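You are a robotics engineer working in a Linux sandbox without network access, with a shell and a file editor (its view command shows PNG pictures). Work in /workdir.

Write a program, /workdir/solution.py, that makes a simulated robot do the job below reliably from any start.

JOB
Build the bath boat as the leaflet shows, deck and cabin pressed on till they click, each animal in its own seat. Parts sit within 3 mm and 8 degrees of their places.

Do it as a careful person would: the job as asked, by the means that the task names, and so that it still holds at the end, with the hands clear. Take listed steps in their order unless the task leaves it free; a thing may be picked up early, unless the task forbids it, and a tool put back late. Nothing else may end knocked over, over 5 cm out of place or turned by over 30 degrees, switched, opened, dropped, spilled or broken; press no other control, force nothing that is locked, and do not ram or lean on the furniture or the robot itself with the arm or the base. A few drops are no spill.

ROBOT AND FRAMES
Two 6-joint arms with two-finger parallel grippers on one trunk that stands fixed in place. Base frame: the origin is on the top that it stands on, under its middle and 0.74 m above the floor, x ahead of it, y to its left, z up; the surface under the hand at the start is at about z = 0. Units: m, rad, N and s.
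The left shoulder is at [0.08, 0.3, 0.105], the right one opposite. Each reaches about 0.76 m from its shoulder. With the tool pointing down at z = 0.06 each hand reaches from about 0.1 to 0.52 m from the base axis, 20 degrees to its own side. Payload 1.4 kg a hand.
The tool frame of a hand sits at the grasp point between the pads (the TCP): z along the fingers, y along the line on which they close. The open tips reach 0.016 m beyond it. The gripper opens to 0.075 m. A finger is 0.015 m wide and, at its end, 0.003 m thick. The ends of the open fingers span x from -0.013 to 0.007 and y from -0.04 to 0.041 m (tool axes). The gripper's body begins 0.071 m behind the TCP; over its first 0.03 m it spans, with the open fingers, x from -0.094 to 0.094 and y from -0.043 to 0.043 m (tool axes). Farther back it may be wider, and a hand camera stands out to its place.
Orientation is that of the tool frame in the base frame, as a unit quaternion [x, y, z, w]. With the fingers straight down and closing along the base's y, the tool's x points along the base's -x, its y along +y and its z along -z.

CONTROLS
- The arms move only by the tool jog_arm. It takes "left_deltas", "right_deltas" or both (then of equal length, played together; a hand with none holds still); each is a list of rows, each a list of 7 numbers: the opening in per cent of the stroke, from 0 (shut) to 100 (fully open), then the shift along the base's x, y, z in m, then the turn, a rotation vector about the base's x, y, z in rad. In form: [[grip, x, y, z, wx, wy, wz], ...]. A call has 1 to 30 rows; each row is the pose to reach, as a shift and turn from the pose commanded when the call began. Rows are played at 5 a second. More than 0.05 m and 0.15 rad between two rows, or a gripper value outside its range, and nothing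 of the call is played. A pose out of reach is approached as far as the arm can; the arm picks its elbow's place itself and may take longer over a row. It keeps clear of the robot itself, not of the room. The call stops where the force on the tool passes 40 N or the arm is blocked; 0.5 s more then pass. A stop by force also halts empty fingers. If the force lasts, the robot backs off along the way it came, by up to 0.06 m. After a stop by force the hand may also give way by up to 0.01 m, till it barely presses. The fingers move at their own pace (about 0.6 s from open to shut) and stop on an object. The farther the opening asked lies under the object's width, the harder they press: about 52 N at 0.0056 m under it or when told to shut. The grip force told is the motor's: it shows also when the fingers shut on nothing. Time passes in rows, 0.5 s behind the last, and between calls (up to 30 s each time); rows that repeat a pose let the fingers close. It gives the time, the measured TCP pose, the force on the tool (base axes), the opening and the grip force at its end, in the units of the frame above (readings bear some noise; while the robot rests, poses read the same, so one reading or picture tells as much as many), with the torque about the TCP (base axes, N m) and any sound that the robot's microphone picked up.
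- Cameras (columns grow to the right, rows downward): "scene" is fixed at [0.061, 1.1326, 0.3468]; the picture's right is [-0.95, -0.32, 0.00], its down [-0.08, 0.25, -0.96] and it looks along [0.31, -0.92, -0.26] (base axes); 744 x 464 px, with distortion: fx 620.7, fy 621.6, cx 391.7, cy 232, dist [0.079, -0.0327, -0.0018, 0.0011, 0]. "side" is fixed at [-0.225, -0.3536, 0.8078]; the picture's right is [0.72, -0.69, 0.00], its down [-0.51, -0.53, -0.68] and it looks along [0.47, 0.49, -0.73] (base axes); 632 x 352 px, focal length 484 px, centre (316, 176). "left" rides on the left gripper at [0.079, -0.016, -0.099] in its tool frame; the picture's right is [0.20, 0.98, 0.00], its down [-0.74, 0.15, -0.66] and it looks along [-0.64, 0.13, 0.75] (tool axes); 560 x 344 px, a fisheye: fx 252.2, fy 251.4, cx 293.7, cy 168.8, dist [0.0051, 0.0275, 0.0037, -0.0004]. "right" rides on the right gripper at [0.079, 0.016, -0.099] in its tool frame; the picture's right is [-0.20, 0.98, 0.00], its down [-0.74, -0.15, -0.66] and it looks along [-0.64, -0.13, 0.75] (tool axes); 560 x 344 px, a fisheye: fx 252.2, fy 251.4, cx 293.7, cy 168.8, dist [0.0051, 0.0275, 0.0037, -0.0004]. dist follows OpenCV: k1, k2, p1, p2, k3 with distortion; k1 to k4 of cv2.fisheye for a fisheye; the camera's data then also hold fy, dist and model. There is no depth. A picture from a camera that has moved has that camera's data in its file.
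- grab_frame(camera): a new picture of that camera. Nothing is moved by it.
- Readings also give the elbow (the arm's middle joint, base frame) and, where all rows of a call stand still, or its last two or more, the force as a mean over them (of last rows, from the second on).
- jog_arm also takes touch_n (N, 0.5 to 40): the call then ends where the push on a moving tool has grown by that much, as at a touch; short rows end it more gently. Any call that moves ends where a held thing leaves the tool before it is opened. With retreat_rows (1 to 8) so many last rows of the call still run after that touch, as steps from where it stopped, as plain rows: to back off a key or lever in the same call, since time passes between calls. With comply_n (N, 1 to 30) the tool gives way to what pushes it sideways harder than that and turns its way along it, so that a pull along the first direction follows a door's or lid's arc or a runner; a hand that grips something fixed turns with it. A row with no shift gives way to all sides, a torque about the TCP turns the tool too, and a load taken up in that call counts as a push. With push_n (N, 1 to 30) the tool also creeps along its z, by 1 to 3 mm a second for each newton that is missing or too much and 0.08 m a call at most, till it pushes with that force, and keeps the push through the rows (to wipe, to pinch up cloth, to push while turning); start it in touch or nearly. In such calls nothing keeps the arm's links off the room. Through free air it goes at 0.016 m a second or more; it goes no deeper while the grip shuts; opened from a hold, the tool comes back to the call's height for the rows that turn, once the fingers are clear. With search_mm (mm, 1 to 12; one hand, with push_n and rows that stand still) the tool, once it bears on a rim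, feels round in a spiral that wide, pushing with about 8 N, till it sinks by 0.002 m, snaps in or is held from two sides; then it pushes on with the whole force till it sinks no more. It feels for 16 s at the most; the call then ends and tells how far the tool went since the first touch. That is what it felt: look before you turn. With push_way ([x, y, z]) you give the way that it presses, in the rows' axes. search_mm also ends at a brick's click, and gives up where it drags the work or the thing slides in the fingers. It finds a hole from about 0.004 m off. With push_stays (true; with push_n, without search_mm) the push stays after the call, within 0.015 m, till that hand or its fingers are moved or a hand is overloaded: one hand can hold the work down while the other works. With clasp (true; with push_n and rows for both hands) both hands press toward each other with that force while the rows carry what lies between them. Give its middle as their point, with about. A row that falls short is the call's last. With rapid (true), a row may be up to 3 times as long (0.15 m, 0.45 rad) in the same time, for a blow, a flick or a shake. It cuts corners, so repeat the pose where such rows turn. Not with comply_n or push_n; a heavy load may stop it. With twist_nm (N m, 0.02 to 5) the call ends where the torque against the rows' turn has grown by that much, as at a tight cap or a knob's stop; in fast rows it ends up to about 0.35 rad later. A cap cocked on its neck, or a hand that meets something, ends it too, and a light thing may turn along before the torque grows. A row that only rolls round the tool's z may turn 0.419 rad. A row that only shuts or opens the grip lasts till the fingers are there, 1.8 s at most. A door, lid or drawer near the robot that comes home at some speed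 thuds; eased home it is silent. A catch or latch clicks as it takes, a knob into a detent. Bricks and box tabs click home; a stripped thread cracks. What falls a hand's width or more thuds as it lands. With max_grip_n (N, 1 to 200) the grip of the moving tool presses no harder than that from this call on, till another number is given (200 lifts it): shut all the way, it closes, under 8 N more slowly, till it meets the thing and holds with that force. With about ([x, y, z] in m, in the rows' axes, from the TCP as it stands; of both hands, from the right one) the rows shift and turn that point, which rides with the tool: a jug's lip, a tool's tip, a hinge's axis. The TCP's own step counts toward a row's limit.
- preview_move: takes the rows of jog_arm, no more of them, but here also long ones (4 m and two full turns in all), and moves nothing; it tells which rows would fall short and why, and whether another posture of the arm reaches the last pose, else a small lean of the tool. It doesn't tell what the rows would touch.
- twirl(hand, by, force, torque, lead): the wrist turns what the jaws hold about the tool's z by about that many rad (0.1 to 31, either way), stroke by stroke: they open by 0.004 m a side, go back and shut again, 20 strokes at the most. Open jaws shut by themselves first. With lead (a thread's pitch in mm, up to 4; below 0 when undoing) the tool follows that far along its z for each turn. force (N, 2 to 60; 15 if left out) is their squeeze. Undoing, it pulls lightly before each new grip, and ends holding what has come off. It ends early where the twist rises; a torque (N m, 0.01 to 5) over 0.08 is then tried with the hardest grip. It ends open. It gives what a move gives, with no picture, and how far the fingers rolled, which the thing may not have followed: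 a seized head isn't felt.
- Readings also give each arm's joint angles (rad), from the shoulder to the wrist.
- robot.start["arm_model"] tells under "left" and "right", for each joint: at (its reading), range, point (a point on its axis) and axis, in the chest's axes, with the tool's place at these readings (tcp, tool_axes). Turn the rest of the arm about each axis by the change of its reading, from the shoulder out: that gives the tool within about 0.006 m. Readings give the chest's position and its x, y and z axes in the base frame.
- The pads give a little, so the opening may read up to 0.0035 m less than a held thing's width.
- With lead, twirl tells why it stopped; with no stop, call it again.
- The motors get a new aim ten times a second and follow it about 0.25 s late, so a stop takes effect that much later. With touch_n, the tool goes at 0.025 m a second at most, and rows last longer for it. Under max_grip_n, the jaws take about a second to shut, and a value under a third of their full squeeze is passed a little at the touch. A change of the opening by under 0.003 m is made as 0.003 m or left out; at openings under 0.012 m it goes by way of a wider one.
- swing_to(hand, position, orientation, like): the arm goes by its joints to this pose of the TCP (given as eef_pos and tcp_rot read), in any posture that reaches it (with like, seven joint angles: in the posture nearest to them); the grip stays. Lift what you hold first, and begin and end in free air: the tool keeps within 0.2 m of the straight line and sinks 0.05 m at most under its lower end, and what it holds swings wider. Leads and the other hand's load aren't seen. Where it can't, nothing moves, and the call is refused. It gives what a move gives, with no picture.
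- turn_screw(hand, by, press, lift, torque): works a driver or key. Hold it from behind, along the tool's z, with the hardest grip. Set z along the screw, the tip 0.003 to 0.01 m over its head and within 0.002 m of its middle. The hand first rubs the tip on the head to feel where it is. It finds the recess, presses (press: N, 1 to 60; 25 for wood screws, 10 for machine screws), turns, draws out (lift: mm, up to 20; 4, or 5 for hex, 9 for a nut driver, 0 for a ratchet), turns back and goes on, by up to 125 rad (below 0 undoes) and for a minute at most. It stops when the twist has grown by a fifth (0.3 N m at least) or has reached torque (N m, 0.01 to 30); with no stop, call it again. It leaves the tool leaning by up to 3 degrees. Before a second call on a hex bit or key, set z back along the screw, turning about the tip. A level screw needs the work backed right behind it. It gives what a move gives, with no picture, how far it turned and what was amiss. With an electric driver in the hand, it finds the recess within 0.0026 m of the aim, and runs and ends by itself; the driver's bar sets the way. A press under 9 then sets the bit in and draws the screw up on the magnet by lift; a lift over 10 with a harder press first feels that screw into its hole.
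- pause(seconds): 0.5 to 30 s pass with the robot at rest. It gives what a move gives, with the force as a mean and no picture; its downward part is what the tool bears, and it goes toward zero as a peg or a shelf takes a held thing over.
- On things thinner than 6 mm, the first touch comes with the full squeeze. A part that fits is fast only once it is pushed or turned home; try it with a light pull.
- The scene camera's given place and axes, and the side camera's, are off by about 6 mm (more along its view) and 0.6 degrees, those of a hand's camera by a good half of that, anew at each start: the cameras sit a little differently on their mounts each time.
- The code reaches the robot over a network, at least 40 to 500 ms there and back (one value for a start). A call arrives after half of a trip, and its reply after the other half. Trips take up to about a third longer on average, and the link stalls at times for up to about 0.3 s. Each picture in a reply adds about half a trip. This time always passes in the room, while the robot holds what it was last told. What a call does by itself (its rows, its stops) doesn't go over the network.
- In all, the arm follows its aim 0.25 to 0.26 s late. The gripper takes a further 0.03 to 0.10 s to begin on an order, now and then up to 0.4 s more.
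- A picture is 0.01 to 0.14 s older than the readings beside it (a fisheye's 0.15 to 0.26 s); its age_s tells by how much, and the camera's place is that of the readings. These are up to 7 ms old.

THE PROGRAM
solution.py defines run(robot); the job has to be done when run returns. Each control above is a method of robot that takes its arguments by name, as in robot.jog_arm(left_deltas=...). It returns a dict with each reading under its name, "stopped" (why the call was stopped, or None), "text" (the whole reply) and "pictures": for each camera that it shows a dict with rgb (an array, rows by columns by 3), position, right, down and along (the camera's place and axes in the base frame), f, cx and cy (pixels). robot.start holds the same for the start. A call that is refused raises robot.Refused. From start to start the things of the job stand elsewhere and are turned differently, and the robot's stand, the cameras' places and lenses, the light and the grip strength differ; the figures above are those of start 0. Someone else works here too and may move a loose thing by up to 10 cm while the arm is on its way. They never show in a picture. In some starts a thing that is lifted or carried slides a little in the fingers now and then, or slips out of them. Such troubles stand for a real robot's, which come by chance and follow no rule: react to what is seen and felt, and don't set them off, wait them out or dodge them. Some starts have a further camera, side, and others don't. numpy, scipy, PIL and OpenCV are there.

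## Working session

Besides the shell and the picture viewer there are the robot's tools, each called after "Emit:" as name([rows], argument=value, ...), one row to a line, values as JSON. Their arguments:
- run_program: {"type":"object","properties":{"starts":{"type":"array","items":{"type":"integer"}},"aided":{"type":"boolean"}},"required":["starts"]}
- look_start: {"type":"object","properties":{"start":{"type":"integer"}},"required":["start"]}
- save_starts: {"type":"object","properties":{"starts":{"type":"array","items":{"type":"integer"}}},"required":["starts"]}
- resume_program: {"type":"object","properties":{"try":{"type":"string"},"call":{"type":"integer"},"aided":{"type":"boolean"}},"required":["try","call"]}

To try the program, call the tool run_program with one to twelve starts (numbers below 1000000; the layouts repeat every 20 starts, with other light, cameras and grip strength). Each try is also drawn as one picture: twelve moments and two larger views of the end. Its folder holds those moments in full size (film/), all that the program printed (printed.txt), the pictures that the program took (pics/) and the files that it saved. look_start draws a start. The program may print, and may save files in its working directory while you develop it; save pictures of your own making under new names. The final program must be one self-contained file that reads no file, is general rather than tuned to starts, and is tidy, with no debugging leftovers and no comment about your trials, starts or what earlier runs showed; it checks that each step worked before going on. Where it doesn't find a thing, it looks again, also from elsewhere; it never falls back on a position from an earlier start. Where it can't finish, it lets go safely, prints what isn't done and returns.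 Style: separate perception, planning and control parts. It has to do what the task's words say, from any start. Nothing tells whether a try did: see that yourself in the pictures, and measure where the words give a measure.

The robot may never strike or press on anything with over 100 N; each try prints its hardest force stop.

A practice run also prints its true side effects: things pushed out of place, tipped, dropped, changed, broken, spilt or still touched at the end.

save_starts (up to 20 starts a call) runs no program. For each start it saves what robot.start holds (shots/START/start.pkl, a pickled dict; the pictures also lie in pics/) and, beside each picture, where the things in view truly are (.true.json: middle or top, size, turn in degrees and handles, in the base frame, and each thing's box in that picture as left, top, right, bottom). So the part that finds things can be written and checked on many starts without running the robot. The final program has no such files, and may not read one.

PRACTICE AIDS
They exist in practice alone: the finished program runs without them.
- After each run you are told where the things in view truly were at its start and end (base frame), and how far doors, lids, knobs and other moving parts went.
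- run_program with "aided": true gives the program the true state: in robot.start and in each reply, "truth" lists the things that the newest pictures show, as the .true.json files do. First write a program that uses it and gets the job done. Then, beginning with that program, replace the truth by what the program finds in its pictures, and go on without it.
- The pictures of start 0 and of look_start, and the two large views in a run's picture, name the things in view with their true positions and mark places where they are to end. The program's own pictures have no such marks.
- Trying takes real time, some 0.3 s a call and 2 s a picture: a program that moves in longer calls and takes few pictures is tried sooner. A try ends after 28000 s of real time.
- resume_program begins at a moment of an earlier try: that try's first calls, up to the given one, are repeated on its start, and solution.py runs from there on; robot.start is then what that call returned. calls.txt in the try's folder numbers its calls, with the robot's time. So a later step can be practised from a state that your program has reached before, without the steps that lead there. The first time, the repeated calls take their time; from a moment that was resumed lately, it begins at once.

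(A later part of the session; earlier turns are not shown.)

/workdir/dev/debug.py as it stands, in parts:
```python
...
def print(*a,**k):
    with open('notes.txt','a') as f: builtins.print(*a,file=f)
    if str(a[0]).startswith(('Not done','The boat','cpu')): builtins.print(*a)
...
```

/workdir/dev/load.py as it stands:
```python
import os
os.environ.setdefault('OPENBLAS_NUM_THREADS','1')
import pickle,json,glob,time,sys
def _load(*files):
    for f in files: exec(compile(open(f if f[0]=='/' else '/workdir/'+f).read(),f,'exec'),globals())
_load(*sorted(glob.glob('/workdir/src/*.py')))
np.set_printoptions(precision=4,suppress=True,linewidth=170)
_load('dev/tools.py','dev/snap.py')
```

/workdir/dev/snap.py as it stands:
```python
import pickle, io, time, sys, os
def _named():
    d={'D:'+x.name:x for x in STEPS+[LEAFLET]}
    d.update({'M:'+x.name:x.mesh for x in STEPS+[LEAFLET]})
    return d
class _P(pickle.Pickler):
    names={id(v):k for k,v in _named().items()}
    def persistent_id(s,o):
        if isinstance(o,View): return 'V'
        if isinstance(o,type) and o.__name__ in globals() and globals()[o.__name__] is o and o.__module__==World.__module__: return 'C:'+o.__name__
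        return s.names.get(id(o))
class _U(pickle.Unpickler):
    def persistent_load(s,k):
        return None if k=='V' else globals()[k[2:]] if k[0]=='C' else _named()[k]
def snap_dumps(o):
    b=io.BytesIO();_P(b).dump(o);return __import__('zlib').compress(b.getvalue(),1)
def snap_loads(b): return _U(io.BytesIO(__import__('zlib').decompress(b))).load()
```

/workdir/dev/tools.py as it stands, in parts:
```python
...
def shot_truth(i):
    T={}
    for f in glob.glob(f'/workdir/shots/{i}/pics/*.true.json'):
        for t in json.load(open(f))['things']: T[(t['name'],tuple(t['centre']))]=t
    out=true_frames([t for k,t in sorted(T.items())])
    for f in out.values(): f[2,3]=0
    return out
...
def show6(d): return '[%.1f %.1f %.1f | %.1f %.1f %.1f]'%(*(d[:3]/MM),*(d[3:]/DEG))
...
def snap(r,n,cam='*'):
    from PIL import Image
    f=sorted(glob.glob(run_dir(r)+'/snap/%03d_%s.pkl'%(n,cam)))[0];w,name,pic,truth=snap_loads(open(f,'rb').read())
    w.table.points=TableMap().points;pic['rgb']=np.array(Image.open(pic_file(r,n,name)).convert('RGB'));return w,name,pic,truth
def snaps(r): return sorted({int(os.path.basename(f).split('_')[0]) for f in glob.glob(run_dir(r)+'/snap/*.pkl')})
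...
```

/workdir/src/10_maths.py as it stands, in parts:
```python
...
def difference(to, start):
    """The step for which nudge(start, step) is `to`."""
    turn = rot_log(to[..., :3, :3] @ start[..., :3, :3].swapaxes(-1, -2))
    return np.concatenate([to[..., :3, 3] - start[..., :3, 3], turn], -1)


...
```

Emit:
run_program(starts=[63,71,77,61,62,65], aided=true)

```text
start 63: the program ran to its end; ended at 783 s after 418 calls; force stops 0; side effects: none; picture: runs/022_start63/film.png
truly, at the start (base frame, m): boat hull middle [0.394, 0.159, 0.02], turned -135.0 degrees; ballast weight middle [0.337, -0.009, 0.008], turned 22.0 degrees; paddle wheel middle [0.412, 0.343, 0.022], turned 143.0 degrees; wheel hood middle [0.216, -0.045, 0.008], turned 22.0 degrees; cabin roof middle [0.303, 0.27, 0.012], turned 108.0 degrees; boat funnel middle [0.464, 0.008, 0.017], turned -88.0 degrees; boat funnel middle [0.421, 0.031, 0.017], turned 15.0 degrees; flag mast middle [0.217, 0.111, 0.034], turned -112.0 degrees; toy lifebuoy middle [0.589, 0.392, 0.005], turned -26.0 degrees; toy lion middle [0.029, -0.161, 0.026], turned -112.0 degrees; toy giraffe middle [0.288, -0.158, 0.035], turned -113.0 degrees; toy fox middle [0.23, 0.232, 0.027], turned -176.0 degrees; boat deck middle [0.613, 0.209, 0.013], turned -135.0 degrees; boat cabin middle [0.125, 0.1, 0.017], turned 1.0 degrees; boat leaflet middle [0.601, -0.033, 0.133], turned -135.0 degrees
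truly, at the end (base frame, m): boat hull middle [0.395, 0.161, 0.02], turned -135.0 degrees; ballast weight middle [0.387, 0.153, 0.012], turned 44.0 degrees; paddle wheel middle [0.47, 0.238, 0.03], turned -135.0 degrees; wheel hood middle [0.469, 0.237, 0.053], turned 45.0 degrees; cabin roof middle [0.422, 0.189, 0.085], turned -135.0 degrees; boat funnel middle [0.406, 0.173, 0.102], turned -73.0 degrees; boat funnel middle [0.437, 0.204, 0.102], turned 33.0 degrees; flag mast middle [0.427, 0.195, 0.119], turned -134.0 degrees; toy lifebuoy middle [0.32, 0.086, 0.05], turned -75.0 degrees; toy lion middle [0.35, 0.116, 0.071], turned -135.0 degrees; toy giraffe middle [0.393, 0.129, 0.08], turned -136.0 degrees; toy fox middle [0.362, 0.158, 0.072], turned -132.0 degrees; boat deck middle [0.395, 0.161, 0.048], turned -135.0 degrees; boat cabin middle [0.422, 0.188, 0.062], turned 45.0 degrees
The boat is built.
cpu 155.232897304 calls 418

start 71: the program ran to its end; ended at 1347 s after 629 calls; force stops 0; side effects: none; picture: runs/022_start71/film.png
truly, at the start (base frame, m): boat hull middle [0.358, 0.367, 0.02], turned -47.0 degrees; ballast weight middle [0.174, -0.111, 0.008], turned -130.0 degrees; paddle wheel middle [0.639, 0.414, 0.022], turned 57.0 degrees; wheel hood middle [0.153, -0.225, 0.008], turned -142.0 degrees; cabin roof middle [0.514, 0.485, 0.012], turned -46.0 degrees; boat funnel middle [0.371, -0.174, 0.017], turned -35.0 degrees; boat funnel middle [0.379, 0.171, 0.017], turned 106.0 degrees; flag mast middle [0.442, -0.281, 0.034], turned 117.0 degrees; toy lifebuoy middle [0.222, 0.274, 0.005], turned 116.0 degrees; toy lion middle [0.228, -0.07, 0.026], turned 39.0 degrees; toy giraffe middle [0.025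, -0.172, 0.035], turned 131.0 degrees; toy fox middle [0.316, -0.113, 0.027], turned -162.0 degrees; boat deck middle [0.534, 0.164, 0.013], turned -139.0 degrees; boat cabin middle [0.323, 0.114, 0.017], turned 170.0 degrees; boat leaflet middle [0.605, -0.027, 0.133], turned -135.0 degrees
truly, at the end (base frame, m): boat hull middle [0.392, 0.372, 0.02], turned -13.0 degrees; ballast weight middle [0.402, 0.371, 0.012], turned -13.0 degrees; paddle wheel middle [0.288, 0.397, 0.03], turned 167.0 degrees; wheel hood middle [0.287, 0.396, 0.053], turned 167.0 degrees; cabin roof middle [0.355, 0.381, 0.085], turned -13.0 degrees; boat funnel middle [0.334, 0.387, 0.102], turned -5.0 degrees; boat funnel middle [0.376, 0.376, 0.102], turned 137.0 degrees; flag mast middle [0.347, 0.383, 0.119], turned -13.0 degrees; toy lifebuoy middle [0.497, 0.349, 0.05], turned 92.0 degrees; toy lion middle [0.455, 0.358, 0.071], turned -10.0 degrees; toy giraffe middle [0.42, 0.388, 0.08], turned -12.0 degrees; toy fox middle [0.412, 0.346, 0.072], turned -12.0 degrees; boat deck middle [0.392, 0.372, 0.048], turned -13.0 degrees; boat cabin middle [0.355, 0.381, 0.062], turned 167.0 degrees
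solution.py:1109: RuntimeWarning: divide by zero encountered in divide
  area = area[:, None] * (self.view.focal[0] / norm(points)) ** 2
solution.py:1111: RuntimeWarning: invalid value encountered in multiply
  spill = np.mean((np.where(shown, np.maximum(gain, 0), 0) * area)[:, INNER_POINTS:], 1)
The boat is built.
cpu 221.727652394 calls 629

start 77: the program ran to its end; ended at 1110 s after 374 calls; force stops 0; side effects: none; picture: runs/022_start77/film.png
truly, at the start (base frame, m): boat hull middle [0.429, 0.123, 0.02], turned -135.0 degrees; ballast weight middle [0.105, -0.195, 0.008], turned -145.0 degrees; paddle wheel middle [0.456, -0.011, 0.022], turned 92.0 degrees; wheel hood middle [0.271, 0.131, 0.008], turned 168.0 degrees; cabin roof middle [0.567, 0.309, 0.012], turned 52.0 degrees; boat funnel middle [0.211, -0.145, 0.017], turned 64.0 degrees; boat funnel middle [0.263, -0.166, 0.017], turned 89.0 degrees; flag mast middle [0.417, 0.231, 0.034], turned -63.0 degrees; toy lifebuoy middle [0.378, 0.31, 0.005], turned -131.0 degrees; toy lion middle [0.066, -0.074, 0.026], turned 134.0 degrees; toy giraffe middle [0.161, -0.084, 0.035], turned 44.0 degrees; toy fox middle [0.408, -0.095, 0.027], turned -78.0 degrees; boat deck middle [0.658, 0.17, 0.013], turned -133.0 degrees; boat cabin middle [0.343, -0.138, 0.017], turned 62.0 degrees; boat leaflet middle [0.612, -0.106, 0.133], turned -135.0 degrees
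truly, at the end (base frame, m): boat hull middle [0.191, 0.027, 0.02], turned -45.0 degrees; ballast weight middle [0.199, 0.02, 0.012], turned -45.0 degrees; paddle wheel middle [0.456, -0.011, 0.022], turned 92.0 degrees; wheel hood middle [0.271, 0.131, 0.008], turned 168.0 degrees; cabin roof middle [0.567, 0.309, 0.012], turned 52.0 degrees; boat funnel middle [0.211, -0.145, 0.017], turned 64.0 degrees; boat funnel middle [0.263, -0.166, 0.017], turned 89.0 degrees; flag mast middle [0.417, 0.231, 0.034], turned -63.0 degrees; toy lifebuoy middle [0.378, 0.31, 0.005], turned -131.0 degrees; toy lion middle [0.066, -0.074, 0.026], turned 134.0 degrees; toy giraffe middle [0.161, -0.084, 0.035], turned 44.0 degrees; toy fox middle [0.408, -0.095, 0.027], turned -78.0 degrees; boat deck middle [0.658, 0.17, 0.013], turned -133.0 degrees; boat cabin middle [0.343, -0.138, 0.017], turned 62.0 degrees; boat leaflet middle [0.612, -0.106, 0.133], turned -135.0 degrees
Not done: wheel, deck, hood, cabin, roof, aft funnel, fore funnel, mast, lifebuoy, lion, giraffe, fox
cpu 251.361247944 calls 374

start 61: the program ran to its end; ended at 1078 s after 549 calls; force stops 0; side effects: none; picture: runs/022_start61/film.png
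truly, at the start (base frame, m): boat hull middle [0.331, -0.112, 0.02], turned -45.0 degrees; ballast weight middle [0.529, -0.089, 0.008], turned -106.0 degrees; paddle wheel middle [0.109, -0.049, 0.022], turned -33.0 degrees; wheel hood middle [0.506, -0.292, 0.008], turned 61.0 degrees; cabin roof middle [0.124, -0.171, 0.012], turned 108.0 degrees; boat funnel middle [0.701, -0.123, 0.017], turned -94.0 degrees; boat funnel middle [0.536, -0.205, 0.017], turned 84.0 degrees; flag mast middle [0.243, -0.144, 0.034], turned -120.0 degrees; toy lifebuoy middle [0.194, -0.229, 0.005], turned 129.0 degrees; toy lion middle [0.613, -0.288, 0.026], turned -46.0 degrees; toy giraffe middle [0.428, -0.094, 0.035], turned 112.0 degrees; toy fox middle [0.299, -0.282, 0.027], turned -2.0 degrees; boat deck middle [0.278, 0.119, 0.013], turned -44.0 degrees; boat cabin middle [0.484, -0.434, 0.017], turned -104.0 degrees; boat leaflet middle [0.558, 0.094, 0.133], turned -46.0 degrees
truly, at the end (base frame, m): boat hull middle [0.365, -0.14, 0.02], turned 135.0 degrees; ballast weight middle [0.357, -0.132, 0.012], turned 135.0 degrees; paddle wheel middle [0.44, -0.217, 0.03], turned -45.0 degrees; wheel hood middle [0.44, -0.215, 0.053], turned 135.0 degrees; cabin roof middle [0.391, -0.167, 0.085], turned 135.0 degrees; boat funnel middle [0.376, -0.152, 0.102], turned -109.0 degrees; boat funnel middle [0.407, -0.183, 0.102], turned 97.0 degrees; flag mast middle [0.397, -0.172, 0.119], turned 137.0 degrees; toy lifebuoy middle [0.289, -0.065, 0.05], turned -165.0 degrees; toy lion middle [0.319, -0.095, 0.071], turned 137.0 degrees; toy giraffe middle [0.332, -0.138, 0.08], turned 135.0 degrees; toy fox middle [0.362, -0.108, 0.072], turned 135.0 degrees; boat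 deck middle [0.365, -0.14, 0.048], turned 135.0 degrees; boat cabin middle [0.392, -0.167, 0.062], turned -45.0 degrees; boat leaflet middle [0.558, 0.094, 0.133], turned -46.0 degrees
The boat is built.
cpu 220.636112414 calls 549

start 62: the program ran to its end; ended at 1228 s after 579 calls; force stops 0; side effects: none; picture: runs/022_start62/film.png
truly, at the start (base frame, m): boat hull middle [0.404, 0.106, 0.02], turned -137.0 degrees; ballast weight middle [0.405, -0.226, 0.008], turned 57.0 degrees; paddle wheel middle [0.553, 0.272, 0.022], turned -70.0 degrees; wheel hood middle [0.167, -0.088, 0.008], turned -40.0 degrees; cabin roof middle [0.336, 0.412, 0.012], turned 22.0 degrees; boat funnel middle [0.263, 0.24, 0.017], turned -4.0 degrees; boat funnel middle [0.33, -0.263, 0.017], turned -159.0 degrees; flag mast middle [0.344, 0.196, 0.034], turned -164.0 degrees; toy lifebuoy middle [0.383, 0.34, 0.005], turned 139.0 degrees; toy lion middle [0.166, 0.098, 0.026], turned -119.0 degrees; toy giraffe middle [0.207, -0.004, 0.035], turned 135.0 degrees; toy fox middle [0.186, 0.155, 0.027], turned 176.0 degrees; boat deck middle [0.627, 0.15, 0.013], turned -134.0 degrees; boat cabin middle [0.438, -0.062, 0.017], turned 83.0 degrees; boat leaflet middle [0.656, -0.079, 0.133], turned -133.0 degrees
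truly, at the end (base frame, m): boat hull middle [0.315, -0.05, 0.02], turned 75.0 degrees; ballast weight middle [0.318, -0.04, 0.012], turned 74.0 degrees; paddle wheel middle [0.287, -0.153, 0.03], turned -105.0 degrees; wheel hood middle [0.287, -0.153, 0.053], turned -105.0 degrees; cabin roof middle [0.305, -0.087, 0.085], turned -105.0 degrees; boat funnel middle [0.311, -0.066, 0.102], turned -49.0 degrees; boat funnel middle [0.299, -0.108, 0.102], turned -123.0 degrees; flag mast middle [0.303, -0.095, 0.119], turned 75.0 degrees; toy lifebuoy middle [0.342, 0.054, 0.05], turned 135.0 degrees; toy lion middle [0.332, 0.012, 0.071], turned 76.0 degrees; toy giraffe middle [0.301, -0.021, 0.08], turned 74.0 degrees; toy fox middle [0.342, -0.031, 0.072], turned 76.0 degrees; boat deck middle [0.315, -0.05, 0.048], turned 75.0 degrees; boat cabin middle [0.305, -0.087, 0.062], turned 75.0 degrees
The boat is built.
cpu 190.438023759 calls 579

start 65: the program ran to its end; ended at 1052 s after 544 calls; force stops 0; side effects: none; picture: runs/022_start65/film.png
truly, at the start (base frame, m): boat hull middle [0.259, 0.146, 0.02], turned -43.0 degrees; ballast weight middle [0.303, -0.117, 0.008], turned -96.0 degrees; paddle wheel middle [0.267, 0.489, 0.022], turned -116.0 degrees; wheel hood middle [0.173, -0.188, 0.008], turned -44.0 degrees; cabin roof middle [0.505, 0.173, 0.012], turned 121.0 degrees; boat funnel middle [0.389, 0.238, 0.017], turned 62.0 degrees; boat funnel middle [0.226, 0.036, 0.017], turned -17.0 degrees; flag mast middle [0.034, -0.143, 0.034], turned 25.0 degrees; toy lifebuoy middle [0.348, 0.204, 0.005], turned 97.0 degrees; toy lion middle [0.41, 0.187, 0.026], turned 104.0 degrees; toy giraffe middle [0.47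, 0.078, 0.035], turned 178.0 degrees; toy fox middle [0.086, -0.024, 0.027], turned 84.0 degrees; boat deck middle [0.589, 0.36, 0.013], turned -16.0 degrees; boat cabin middle [0.174, -0.05, 0.017], turned 11.0 degrees; boat leaflet middle [0.616, -0.026, 0.133], turned -132.0 degrees
truly, at the end (base frame, m): boat hull middle [0.323, 0.357, 0.02], turned -122.0 degrees; ballast weight middle [0.318, 0.349, 0.012], turned 58.0 degrees; paddle wheel middle [0.382, 0.448, 0.03], turned -123.0 degrees; wheel hood middle [0.38, 0.448, 0.053], turned 58.0 degrees; cabin roof middle [0.344, 0.389, 0.085], turned -123.0 degrees; boat funnel middle [0.356, 0.408, 0.102], turned 85.0 degrees; boat funnel middle [0.332, 0.37, 0.102], turned 59.0 degrees; flag mast middle [0.349, 0.396, 0.119], turned -124.0 degrees; toy lifebuoy middle [0.266, 0.267, 0.05], turned 103.0 degrees; toy lion middle [0.29, 0.303, 0.071], turned -122.0 degrees; toy giraffe middle [0.328, 0.326, 0.08], turned -123.0 degrees; toy fox middle [0.293, 0.348, 0.072], turned -122.0 degrees; boat deck middle [0.324, 0.358, 0.048], turned -122.0 degrees; boat cabin middle [0.344, 0.39, 0.062], turned 57.0 degrees
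The boat is built.
cpu 187.778566488 calls 544
```

```bash
cd /workdir; for r in runs/022*; do echo $r; grep -E "^At the|^The " $r/notes.txt | uniq -c; done; grep -vE "^    #" runs/022_start77/notes.txt | grep -vE "overrun|mishap $" | sed -n 1,90p | cut -c1-170
```

```text
runs/022_start61
      1 The fox has left its seat.
      1 The boat is built.
runs/022_start62
      1 At the fox: the fox doesn't sit right.
      1 The boat is built.
runs/022_start63
      1 At the deck: a pose is out of reach.
      1 The boat is built.
runs/022_start65
      1 At the wheel: the wheel doesn't sit right.
      1 The boat is built.
runs/022_start71
      1 At the ballast: the left arm finds no way.
      1 At the wheel: the wheel lies otherwise than planned for.
      2 At the wheel: the wheel isn't seen where it was.
      3 At the mast: the mast isn't seen where it was.
      1 At the giraffe: the right arm fell short.
      1 The boat is built.
runs/022_start77
      2 At the wheel: the wheel isn't to be seen.
    turn giraffe 4 [-0.195 -0.134 -0.133 -0.105  0.    -0.039 -0.09  -0.051 -0.072 -0.136 -0.152 -0.26 ]
    berth 38.8 57 [17.4 17.6 18.1]
    == hull hull l w24 tilt10 r0.39 c0.4 via(0.20,0.03)
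    pick error [0.0 1.5 20.9 | 0.4 0.0 0.2]
    pick error [0.1 1.2 0.8 | 0.0 0.1 0.1]
    width 0.0241 0.0245
    in hand [-0.1 -0.0 0.4 | 0.2 0.1 -0.1]
    put [0.7 0.2 0.2 | 0.0 0.1 0.2] 3.87
    == ballast ballast r w17 tilt0 r0.12 c2.5
    pick error [2.4 1.3 18.4 | 0.3 0.5 0.2]
    pick error [1.4 0.7 0.1 | 0.0 0.2 0.1]
    width 0.017 0.017
    shift ballast 6.1 0.46 0.48 [3.6 3.2 -2.7 | 3.8 -3.9 -0.9]
    recovered ballast [3.2 3.0 -0.9 | 13.3 -17.1 0.2]
    in hand [6.9 -0.1 0.3 | -1.1 20.2 0.1]
    hover [-0.6 1.5 2.5 | -0.1 0.2 -0.3] [0.7 0.7 1.2 | 2.1 2.4 1.1]
    hover [0.2 -0.7 2.5 | 0.1 0.2 0.0] [0.7 0.7 1.1 | 2.1 2.3 1.1]
    enter [0.2 0.9 -3.9 | 0.3 -0.2 0.1] 0.61
    home [-0.8 0.3 1.1 | 0.4 -0.4 0.2] 1.79 
    seated True [1.1 0.4 0.1 | 0.3 -0.6 -0.2]
At the wheel: the wheel isn't to be seen.
At the wheel: the wheel isn't to be seen.
Not done: wheel, deck, hood, cabin, roof, aft funnel, fore funnel, mast, lifebuoy, lion, giraffe, fox
cpu 251.361247944 calls 374
```

```bash
cd /workdir; sed -n 1,75p runs/022_start77/notes.txt | grep "#" | cut -c1-150 | head -60; cat dev/see.py
```

```text
    #0 s t0 5.9s fits:lea2
    #0 s t0 1.6s fits:
    #0 r t0 1.3s fits:fun5 NEW aft funnel
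    #0 l t0 1.9s fits:roo5,lif7,mas4 NEW lifebuoy,mast,roof
    #2 r t23 2.2s fits:hoo6,gir3,lio5,fun6 NEW hood,giraffe,lion,fore funnel
    #4 l t30 0.6s fits:gir7
    #7 r t40 2.0s fits:fun5,fun5,roo5,mas5,bal5 NEW ballast
    #9 l t48 1.3s fits:roo5,mas3
    #12 l t58 0.3s fits:
    #14 r t63 1.3s fits:hoo6,roo5,mas6,lif4,hul4 NEW hull
    #16 r t68 1.1s fits:hoo6,bal5,lio6,fun5,fun4,gir5
    #19 r t78 2.0s fits:hul3,bal5,gir5,fun5,fun5
    #22 l t87 0.7s fits:roo5,dec4 NEW deck
    #25 r t97 0.9s fits:
    #27 l t104 0.2s fits:
    #30 r t115 0.6s fits:gir5,fun6,fun6
    #32 r t121 1.2s fits:hoo6,hul4,gir5,lio5,bal6,fun6,fun6,roo5,mas6,lif4
    #35 r t134 1.4s fits:
    #38 l t142 1.0s fits:hul4,dec5,roo6,fun6
    #41 l t152 1.0s fits:fun6,fun7
    #43 l t157 1.6s fits:hul5,gir5,lio6,fun6,fun6,bal4 DENIED leaflet
    #47 l t171 0.2s fits:
    #49 r t175 1.5s fits:
    #51 l t180 0.4s fits:
    #53 l t184 0.2s fits:
    #57 r t203 0.3s fits:gir6
    #59 l t208 0.6s fits:
    #62 r t216 1.5s fits:hul3,dec4,gir5,fun6,fun6,bal4
    #65 r t225 0.6s fits:hul4,gir4,hoo6,lio7,bal5,fun5,fun5
    #67 l t230 0.4s fits:
    #69 r t236 1.9s fits:gir5,lio6,hoo4
    #71 l t242 0.2s fits:
    #74 r t251 0.7s fits:hul5,dec5,fun6
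    #77 l t259 0.5s fits:roo6,dec5,lif6,mas6,lio5,gir3
    #81 l t279 1.0s fits:hul4,hoo4,dec5
    #83 l t284 0.7s fits:hul4,hoo5,dec6
    #85 l t288 0.8s fits:hul3,dec5,hoo5
    #88 l t294 1.6s fits:hul3,hoo5,dec5
    #90 l t301 1.7s fits:hul4,hoo6,gir5,lio6,dec4,bal5,mas8
    #96 l t315 1.0s fits:hul4,hoo6,gir5,lio6,dec4,bal4,mas8
    #101 r t337 1.4s fits:hul5,bal5,lio6,fun6,gir7
    #103 r t342 0.9s fits:hul5,bal5,lio6,fun7,gir7
    #105 r t346 0.4s fits:bal4,lio6,hul4,fun8
    #108 r t353 0.8s fits:hul4,bal6,lio6,gir5,fun6
    #111 r t361 1.6s fits:hul3,hoo5,gir5,bal5,lio6,mas7,lif4
    #113 r t367 0.9s fits:hul3,hoo5,gir4,bal5,lio6,mas8,lif4
    #115 r t372 0.8s fits:hul3,hoo5,gir5,bal5,lio6,mas8,lif4
    #117 r t377 0.6s fits:hul3,hoo5,gir5,bal5,lio6,mas8,lif4
    #120 r t384 0.6s fits:hul3,hoo5,gir5,bal5,lio6,mas8,lif4
# see.py RUN PART|- n1 n2 ... : belief after each picture; opts raw, sN (scale), cN (columns), zN (crop size)
from load import *
r,part=sys.argv[1:3];ns=[int(a) for a in sys.argv[3:] if a.isdigit()];o={a[0]:float(a[1:]) for a in sys.argv[3:] if a[0] in 'scz'}
S=o.get('s',1.5 if part=='-' else 3);ims=[]
for n in ns:
    w,name,pic,truth=snap(r,n);k=w.observe(name,pic);b=w.bodies();v=k.view
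    im=canvas(v,S) if 'raw' in sys.argv else overlay(v,b,range(len(w.things)),S)
    if part!='-':
        p=w.parts[[x for x in w.parts if x.startswith(part)][0]];im=crop_at(im,v.pixels(carry(p.frame,p.mesh.middle))*S,int(o.get('z',480)))
        f=k.fits.get(p);print(n,show6(difference(p.local,np.eye(4))),f and 'sup %.2f fill %.2f shown %.2f size %.0f sur %.1f'%(f.support,f.fill,f.shown,f.size,f.surprise))
    cv2.putText(im,str(n),(5,22),0,.7,(255,255,255),2);ims.append(im)
cv2.imwrite('v/a.png',tile(ims,int(o.get('c',min(len(ims),2 if part=='-' else 3)))))
```

View /workdir/runs/022_start77/pics/000_scene.png

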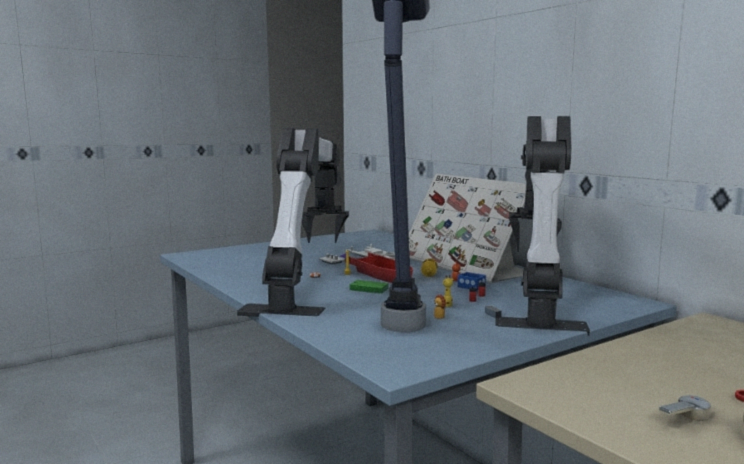

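```bash
cd /workdir/dev; cat > t49.py <<'EOF'
from load import *
import load
for r in sorted(glob.glob('/workdir/runs/02[02]_*'))+sorted(glob.glob('/workdir/runs/018_*')):
    r=os.path.basename(r);ns=snaps(r)
    if len(ns)<12: continue
    T=shot_truth(int(r.split('start')[1])%20)['leaflet'];o=[]
    for n in (ns[1],ns[10],ns[len(ns)//2],ns[-1]):
        w=snap(r,n)[0];o.append(show6(difference(w.leaflet.frame,T)) if w.leaflet.found else None)
    print(r,*o)
EOF
python3 t49.py; python3 see.py 022_start77 - 14 62 s1.4; sed -n 1,191p ../src/34_fit.py
```

```text
020_start40 [11.0 -11.9 -0.0 | -0.0 0.0 -0.1] [7.9 -11.0 -0.0 | 0.0 0.0 -0.1] [6.8 -7.4 -0.0 | 0.0 0.0 -0.0] [7.5 -1.0 -0.0 | 0.0 -0.0 0.7]
020_start43 [17.8 3.1 0.0 | 0.0 -0.0 1.2] [21.4 3.0 0.0 | 0.0 -0.0 1.6] [22.1 -0.3 0.0 | 0.0 -0.0 1.0] [22.5 5.1 0.0 | 0.0 -0.0 1.0]
020_start44 [6.8 -2.3 0.0 | -0.0 -0.0 0.1] [3.2 -4.4 0.0 | -0.0 -0.0 -0.3] [13.7 0.8 0.0 | -0.0 -0.0 0.1] [12.9 -0.5 0.0 | -0.0 -0.0 0.0]
020_start48 [44.1 18.1 -0.0 | 0.0 -0.0 -0.5] [44.0 17.6 -0.0 | 0.0 -0.0 -0.2] [27.1 15.2 0.0 | -0.0 0.0 -0.6] [25.1 12.5 0.0 | 0.0 0.0 -0.7]
020_start49 [-19.9 -14.8 -0.0 | -0.0 0.0 -1.0] [-4.6 -4.9 0.0 | -0.0 0.0 -0.3] [5.3 -1.5 0.0 | -0.0 -0.0 0.4] [8.1 0.3 0.0 | 0.0 -0.0 0.6]
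# ======================================================================================
# Perception: fitting a model to a picture
# ======================================================================================

RANDOM = np.random.default_rng(0)


class Backdrop:
    """What the bodies that are already known hide or account for in a view."""

    STRIDE = 3

    def __init__(self, view, bodies):
        self.view = view
        columns, rows = (np.arange(1, n + 1, self.STRIDE) for n in (view.width, view.height))
        self.pixels = np.minimum(np.stack(np.meshgrid(columns, rows), -1),
                                 (view.width - 1, view.height - 1))
        self.rays = view.rays(self.pixels) @ view.pose[:3, :3].T
        self.depth = np.where(view.shows(self.pixels), np.inf, 0)
        self.taken = np.zeros(self.depth.shape, bool)
        self.add(bodies)

    def add(self, bodies):
        depth, paint, _ = (a.reshape(self.depth.shape) for a in cast_scene(
            bodies, self.view.pose[:3, 3], self.rays.reshape(-1, 3)))
        self.depth = np.minimum(self.depth, depth)
        self.taken |= np.isfinite(depth)
        for each in np.unique(paint[np.isfinite(depth)]):
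            alike = self.view.gains(each, self.pixels) > 0
            self.taken |= ndimage.binary_dilation(paint == each, iterations=2) & alike

    def locate(self, points):
        """For points in the camera's frame: pixel, cell, and whether nothing hides them."""
        pixels = np.clip(self.view.project(points) + 0.5, 0, self.pixels[-1, -1]).astype(np.intp)
        cell = pixels[..., 1] // self.STRIDE, pixels[..., 0] // self.STRIDE
        return pixels, cell, (self.depth[cell] > norm(points) - 4 * MM) & (points[..., 2] > 0)

    def shows(self, points):
        return self.locate(carry(invert(self.view.pose), points))[2]

    def table_votes(self, points):
        """1 for each point that shows the table's colour, -1 for another, 0 if it is hidden."""
        pixels, cell, shown = self.locate(carry(invert(self.view.pose), points))
        return np.sign(self.view.gains(TABLE, pixels)) * (shown & ~self.taken[cell])

    def scores(self, mesh, frames, unseen=0.0):
        """How many more pixels speak for each pose of a mesh than against it."""
        in_camera = invert(self.view.pose) @ frames
        points, paints, area = mesh.looks_from(invert(in_camera)[:, :3, 3])
        points = carry(in_camera, points)
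        pixels, cell, shown = self.locate(points)
        gain = self.view.gains(paints, pixels)
        gain = np.where(self.taken[cell], np.minimum(gain, 0), gain)
        area = area[:, None] * (self.view.focal[0] / norm(points)) ** 2
        own = np.mean((np.where(shown, gain, unseen) * area)[:, :INNER_POINTS], 1)
        spill = np.mean((np.where(shown, np.maximum(gain, 0), 0) * area)[:, INNER_POINTS:], 1)
        return own - 0.8 * spill


def anneal(score, starts, noise, rounds=9, crowd=160):
    """Climb from poses to the best-scoring ones, by random steps that shrink."""
    frames, scores = starts, score(starts)
    for scale in 0.68 ** np.arange(rounds):
        best = np.argsort(-scores)[:max(3, round(24 * scale))]
        frames, scores = frames[best], scores[best]
        steps = scale * RANDOM.standard_normal((crowd, 6)) * (RANDOM.random((crowd, 6)) < 0.7)
        tried = nudge(frames[np.arange(crowd) % len(frames)], steps @ noise)
        frames, scores = np.concatenate([frames, tried]), np.r_[scores, score(tried)]
    return frames[np.argmax(scores)], scores.max()


def sighting(view, others, mesh, frame):
    """A mesh's sample points in a view: pixels, paints, which of them show, and its size in pixels."""
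    eye = view.pose[:3, 3]
    points, paints, area = mesh.looks_from(carry(invert(frame), eye))
    points = carry(frame, points)
    pixels, distance = view.pixels(points), norm(points - eye)
    shown = view.shows(pixels)
    if shown.any():
        _, met, owner = cast_scene([(mesh, frame)] + others, eye, unit(points - eye))
        shown[:INNER_POINTS] &= owner[:INNER_POINTS] == 0
        shown[INNER_POINTS:] &= owner[INNER_POINTS:] < 0
        paints = np.where(owner == 0, met, paints)
    size = area * np.mean((shown * (view.focal[0] / distance) ** 2)[:INNER_POINTS])
    return (pixels + 0.5).astype(np.intp), paints, shown, size


def blur(view, mesh, frame, prior):
    """A view's scale (px/m) at a mesh, and by how many pixels the mesh's outline may be off."""
    scale = view.focal[0] / max(norm(carry(frame, mesh.middle) - view.pose[:3, 3]), 0.1)
    return scale, scale * math.sqrt(np.trace(prior[:3, :3]) / 2 + np.trace(prior[3:, 3:]) * mesh.radius ** 2 / 3)


def align(view, others, bodies, prior):
    """The common move, within the prior of the first, that lays bodies on their colours in a view."""
    backdrop, start = Backdrop(view, others), bodies[0][1]
    sharpness, noise = np.linalg.inv(prior + spread(0.2, 0.1)), root(prior)
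    sizes = [sighting(view, [], *body)[3] + 100 for body in bodies]

    def score(frames):
        steps, moves = difference(frames, start), frames @ invert(start)
        return (sum(backdrop.scores(mesh, moves @ frame) / size for (mesh, frame), size in zip(bodies, sizes))
                - 0.01 * np.sum(steps @ sharpness * steps, 1))

    starts = nudge(start, 1.4 * RANDOM.standard_normal((500, 6)) @ noise)
    return anneal(score, starts, 0.6 * noise)[0] @ invert(start)


class Fit:
    """The pose at which a view shows a mesh, given a prior pose and covariance and other bodies."""

    def __init__(self, view, others, mesh, frame, prior, guess=None, reaches=None):
        self.view, self.others, self.mesh, self.start, self.prior = view, others, mesh, frame, prior
        self.frame = frame if guess is None else guess
        self.scale, off = blur(view, mesh, frame, prior)
        if guess is None and off > 3:
            self.frame = align(view, others, [(mesh, frame)], prior) @ frame
        for reach in reaches or ((5, 3, 2) if off > 1.5 else (3.5, 2)):
            self._follow_edges(reach)
        self._judge()

    def _follow_edges(self, reach):
        edges = Edges(self.view, self.others + [(self.mesh, self.frame)], len(self.others), reach)
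        to_camera, axes = invert(self.view.pose), self.view.pose[:3, :3]
        error = math.hypot(0.3, 0.15 * MM * self.scale)
        for tolerance in np.geomspace(0.6 * reach, 0.7, 5):
            residuals, weights, slopes, _ = edges.pull(to_camera @ self.frame, tolerance)
            slopes = slopes @ axes.T
            rows = np.c_[slopes, np.cross(edges.points @ self.frame[:3, :3].T, slopes)]
            weights = weights / (1 + weights.sum() / 60) / error ** 2
            self.information = rows.T * weights @ rows
            self.pull = (rows.T @ (weights * residuals)
                         + self.information @ difference(self.frame, self.start))
            self.step = self.prior @ np.linalg.solve(np.eye(6) + self.information @ self.prior, self.pull)
            self.frame = nudge(self.start, self.step)
        self.edges = edges
        self.outline, self.support = 4 * edges.weights.sum(), edges.support(to_camera @ self.frame)

    def _judge(self):
        pixels, paints, shown, self.size = sighting(self.view, self.others, self.mesh, self.frame)
        self.shown = shown[:INNER_POINTS].mean()
        inner, outer = (np.flatnonzero(shown & ((np.arange(len(shown)) < INNER_POINTS) == on))
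                        for on in (True, False))
        self.fill = self.view.gains(paints[inner], pixels[inner]).sum() / max(len(inner), 1)
        self.on_table = np.sum(self.view.gains(TABLE, pixels[outer]) > 0) / max(len(outer), 1)
        self.merit = self.size * (self.fill + self.support - 0.5)
        self.surprise = self.step @ np.linalg.solve(self.prior + spread(0.1, 0.05), self.step)

    @property
    def good(self):
        return self.support > 0.28 and self.fill > 0.1 and self.surprise < 30

    @property
    def plain(self):
        """Whether the mesh should be plain to see, were it there."""
        return self.shown > 0.6 and self.size > 250 and self.scale * MM > 0.55

    @property
    def weight(self):
        """How much this sighting counts towards believing in a thing."""
        return (min(self.scale * MM / 0.7, 1.3) * self.shown * np.clip(5 * self.support - 1.2, 0, 1.2)
                * np.clip(2.5 * self.on_table - 1, 0.2, 1))

    def painted(self):
        """The sum, over all pixels that the mesh covers, of how well they match its paints."""
        corners = self.view.pixels(carry(self.frame, self.mesh.corners))
        low, high = corners.min(0).astype(int), corners.max(0).astype(int) + 2
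        stride = max(1, round(math.sqrt(np.prod(high - low)) / 60))
        pixels = np.mgrid[low[0]:high[0]:stride, low[1]:high[1]:stride].reshape(2, -1).T
        pixels = pixels[self.view.shows(pixels)]
        _, paint, owner = cast_scene([(self.mesh, self.frame)] + self.others, self.view.pose[:3, 3],
                                     self.view.rays(pixels) @ self.view.pose[:3, :3].T)
        return self.view.gains(paint[owner == 0], pixels[owner == 0]).sum() * stride ** 2

    def evidence(self, prior):
        """The log likelihood, but for a constant, of what was seen under another prior."""
        information, pull = self.measurement()
        mixed = np.eye(6) + information @ prior
        return (pull @ prior @ np.linalg.solve(mixed, pull) - np.linalg.slogdet(mixed)[1]) / 2

    def measurement(self):
        """Information and pull, no surer than the models are exact."""
        floor = spread(0.12, 0.15 * MM / self.mesh.radius / DEG + 0.04)
        if self.mesh is LEAFLET.mesh:
            floor = spread(25, 4)
        elif STEEL in self.mesh.main_paints:
            floor = 9 * floor + 6 * np.linalg.inv(self.information + np.linalg.inv(spread(5, 10)))
        trust = np.clip((self.support - 0.2) / 0.25, 0.2, 1) ** 2 / max(self.surprise / 10, 1)
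        damping = trust * np.linalg.inv(np.eye(6) + self.information @ floor)
        return damping @ self.information, damping @ self.pull
Traceback (most recent call last):
  File "/workdir/dev/t49.py", line 6, in <module>
    T=shot_truth(int(r.split('start')[1])%20)['leaflet'];o=[]
      ~~~~~~~~~~~~~~~~~~~~~~~~~~~~~~~~~~~~~~~^^^^^^^^^^^
KeyError: 'leaflet'
```

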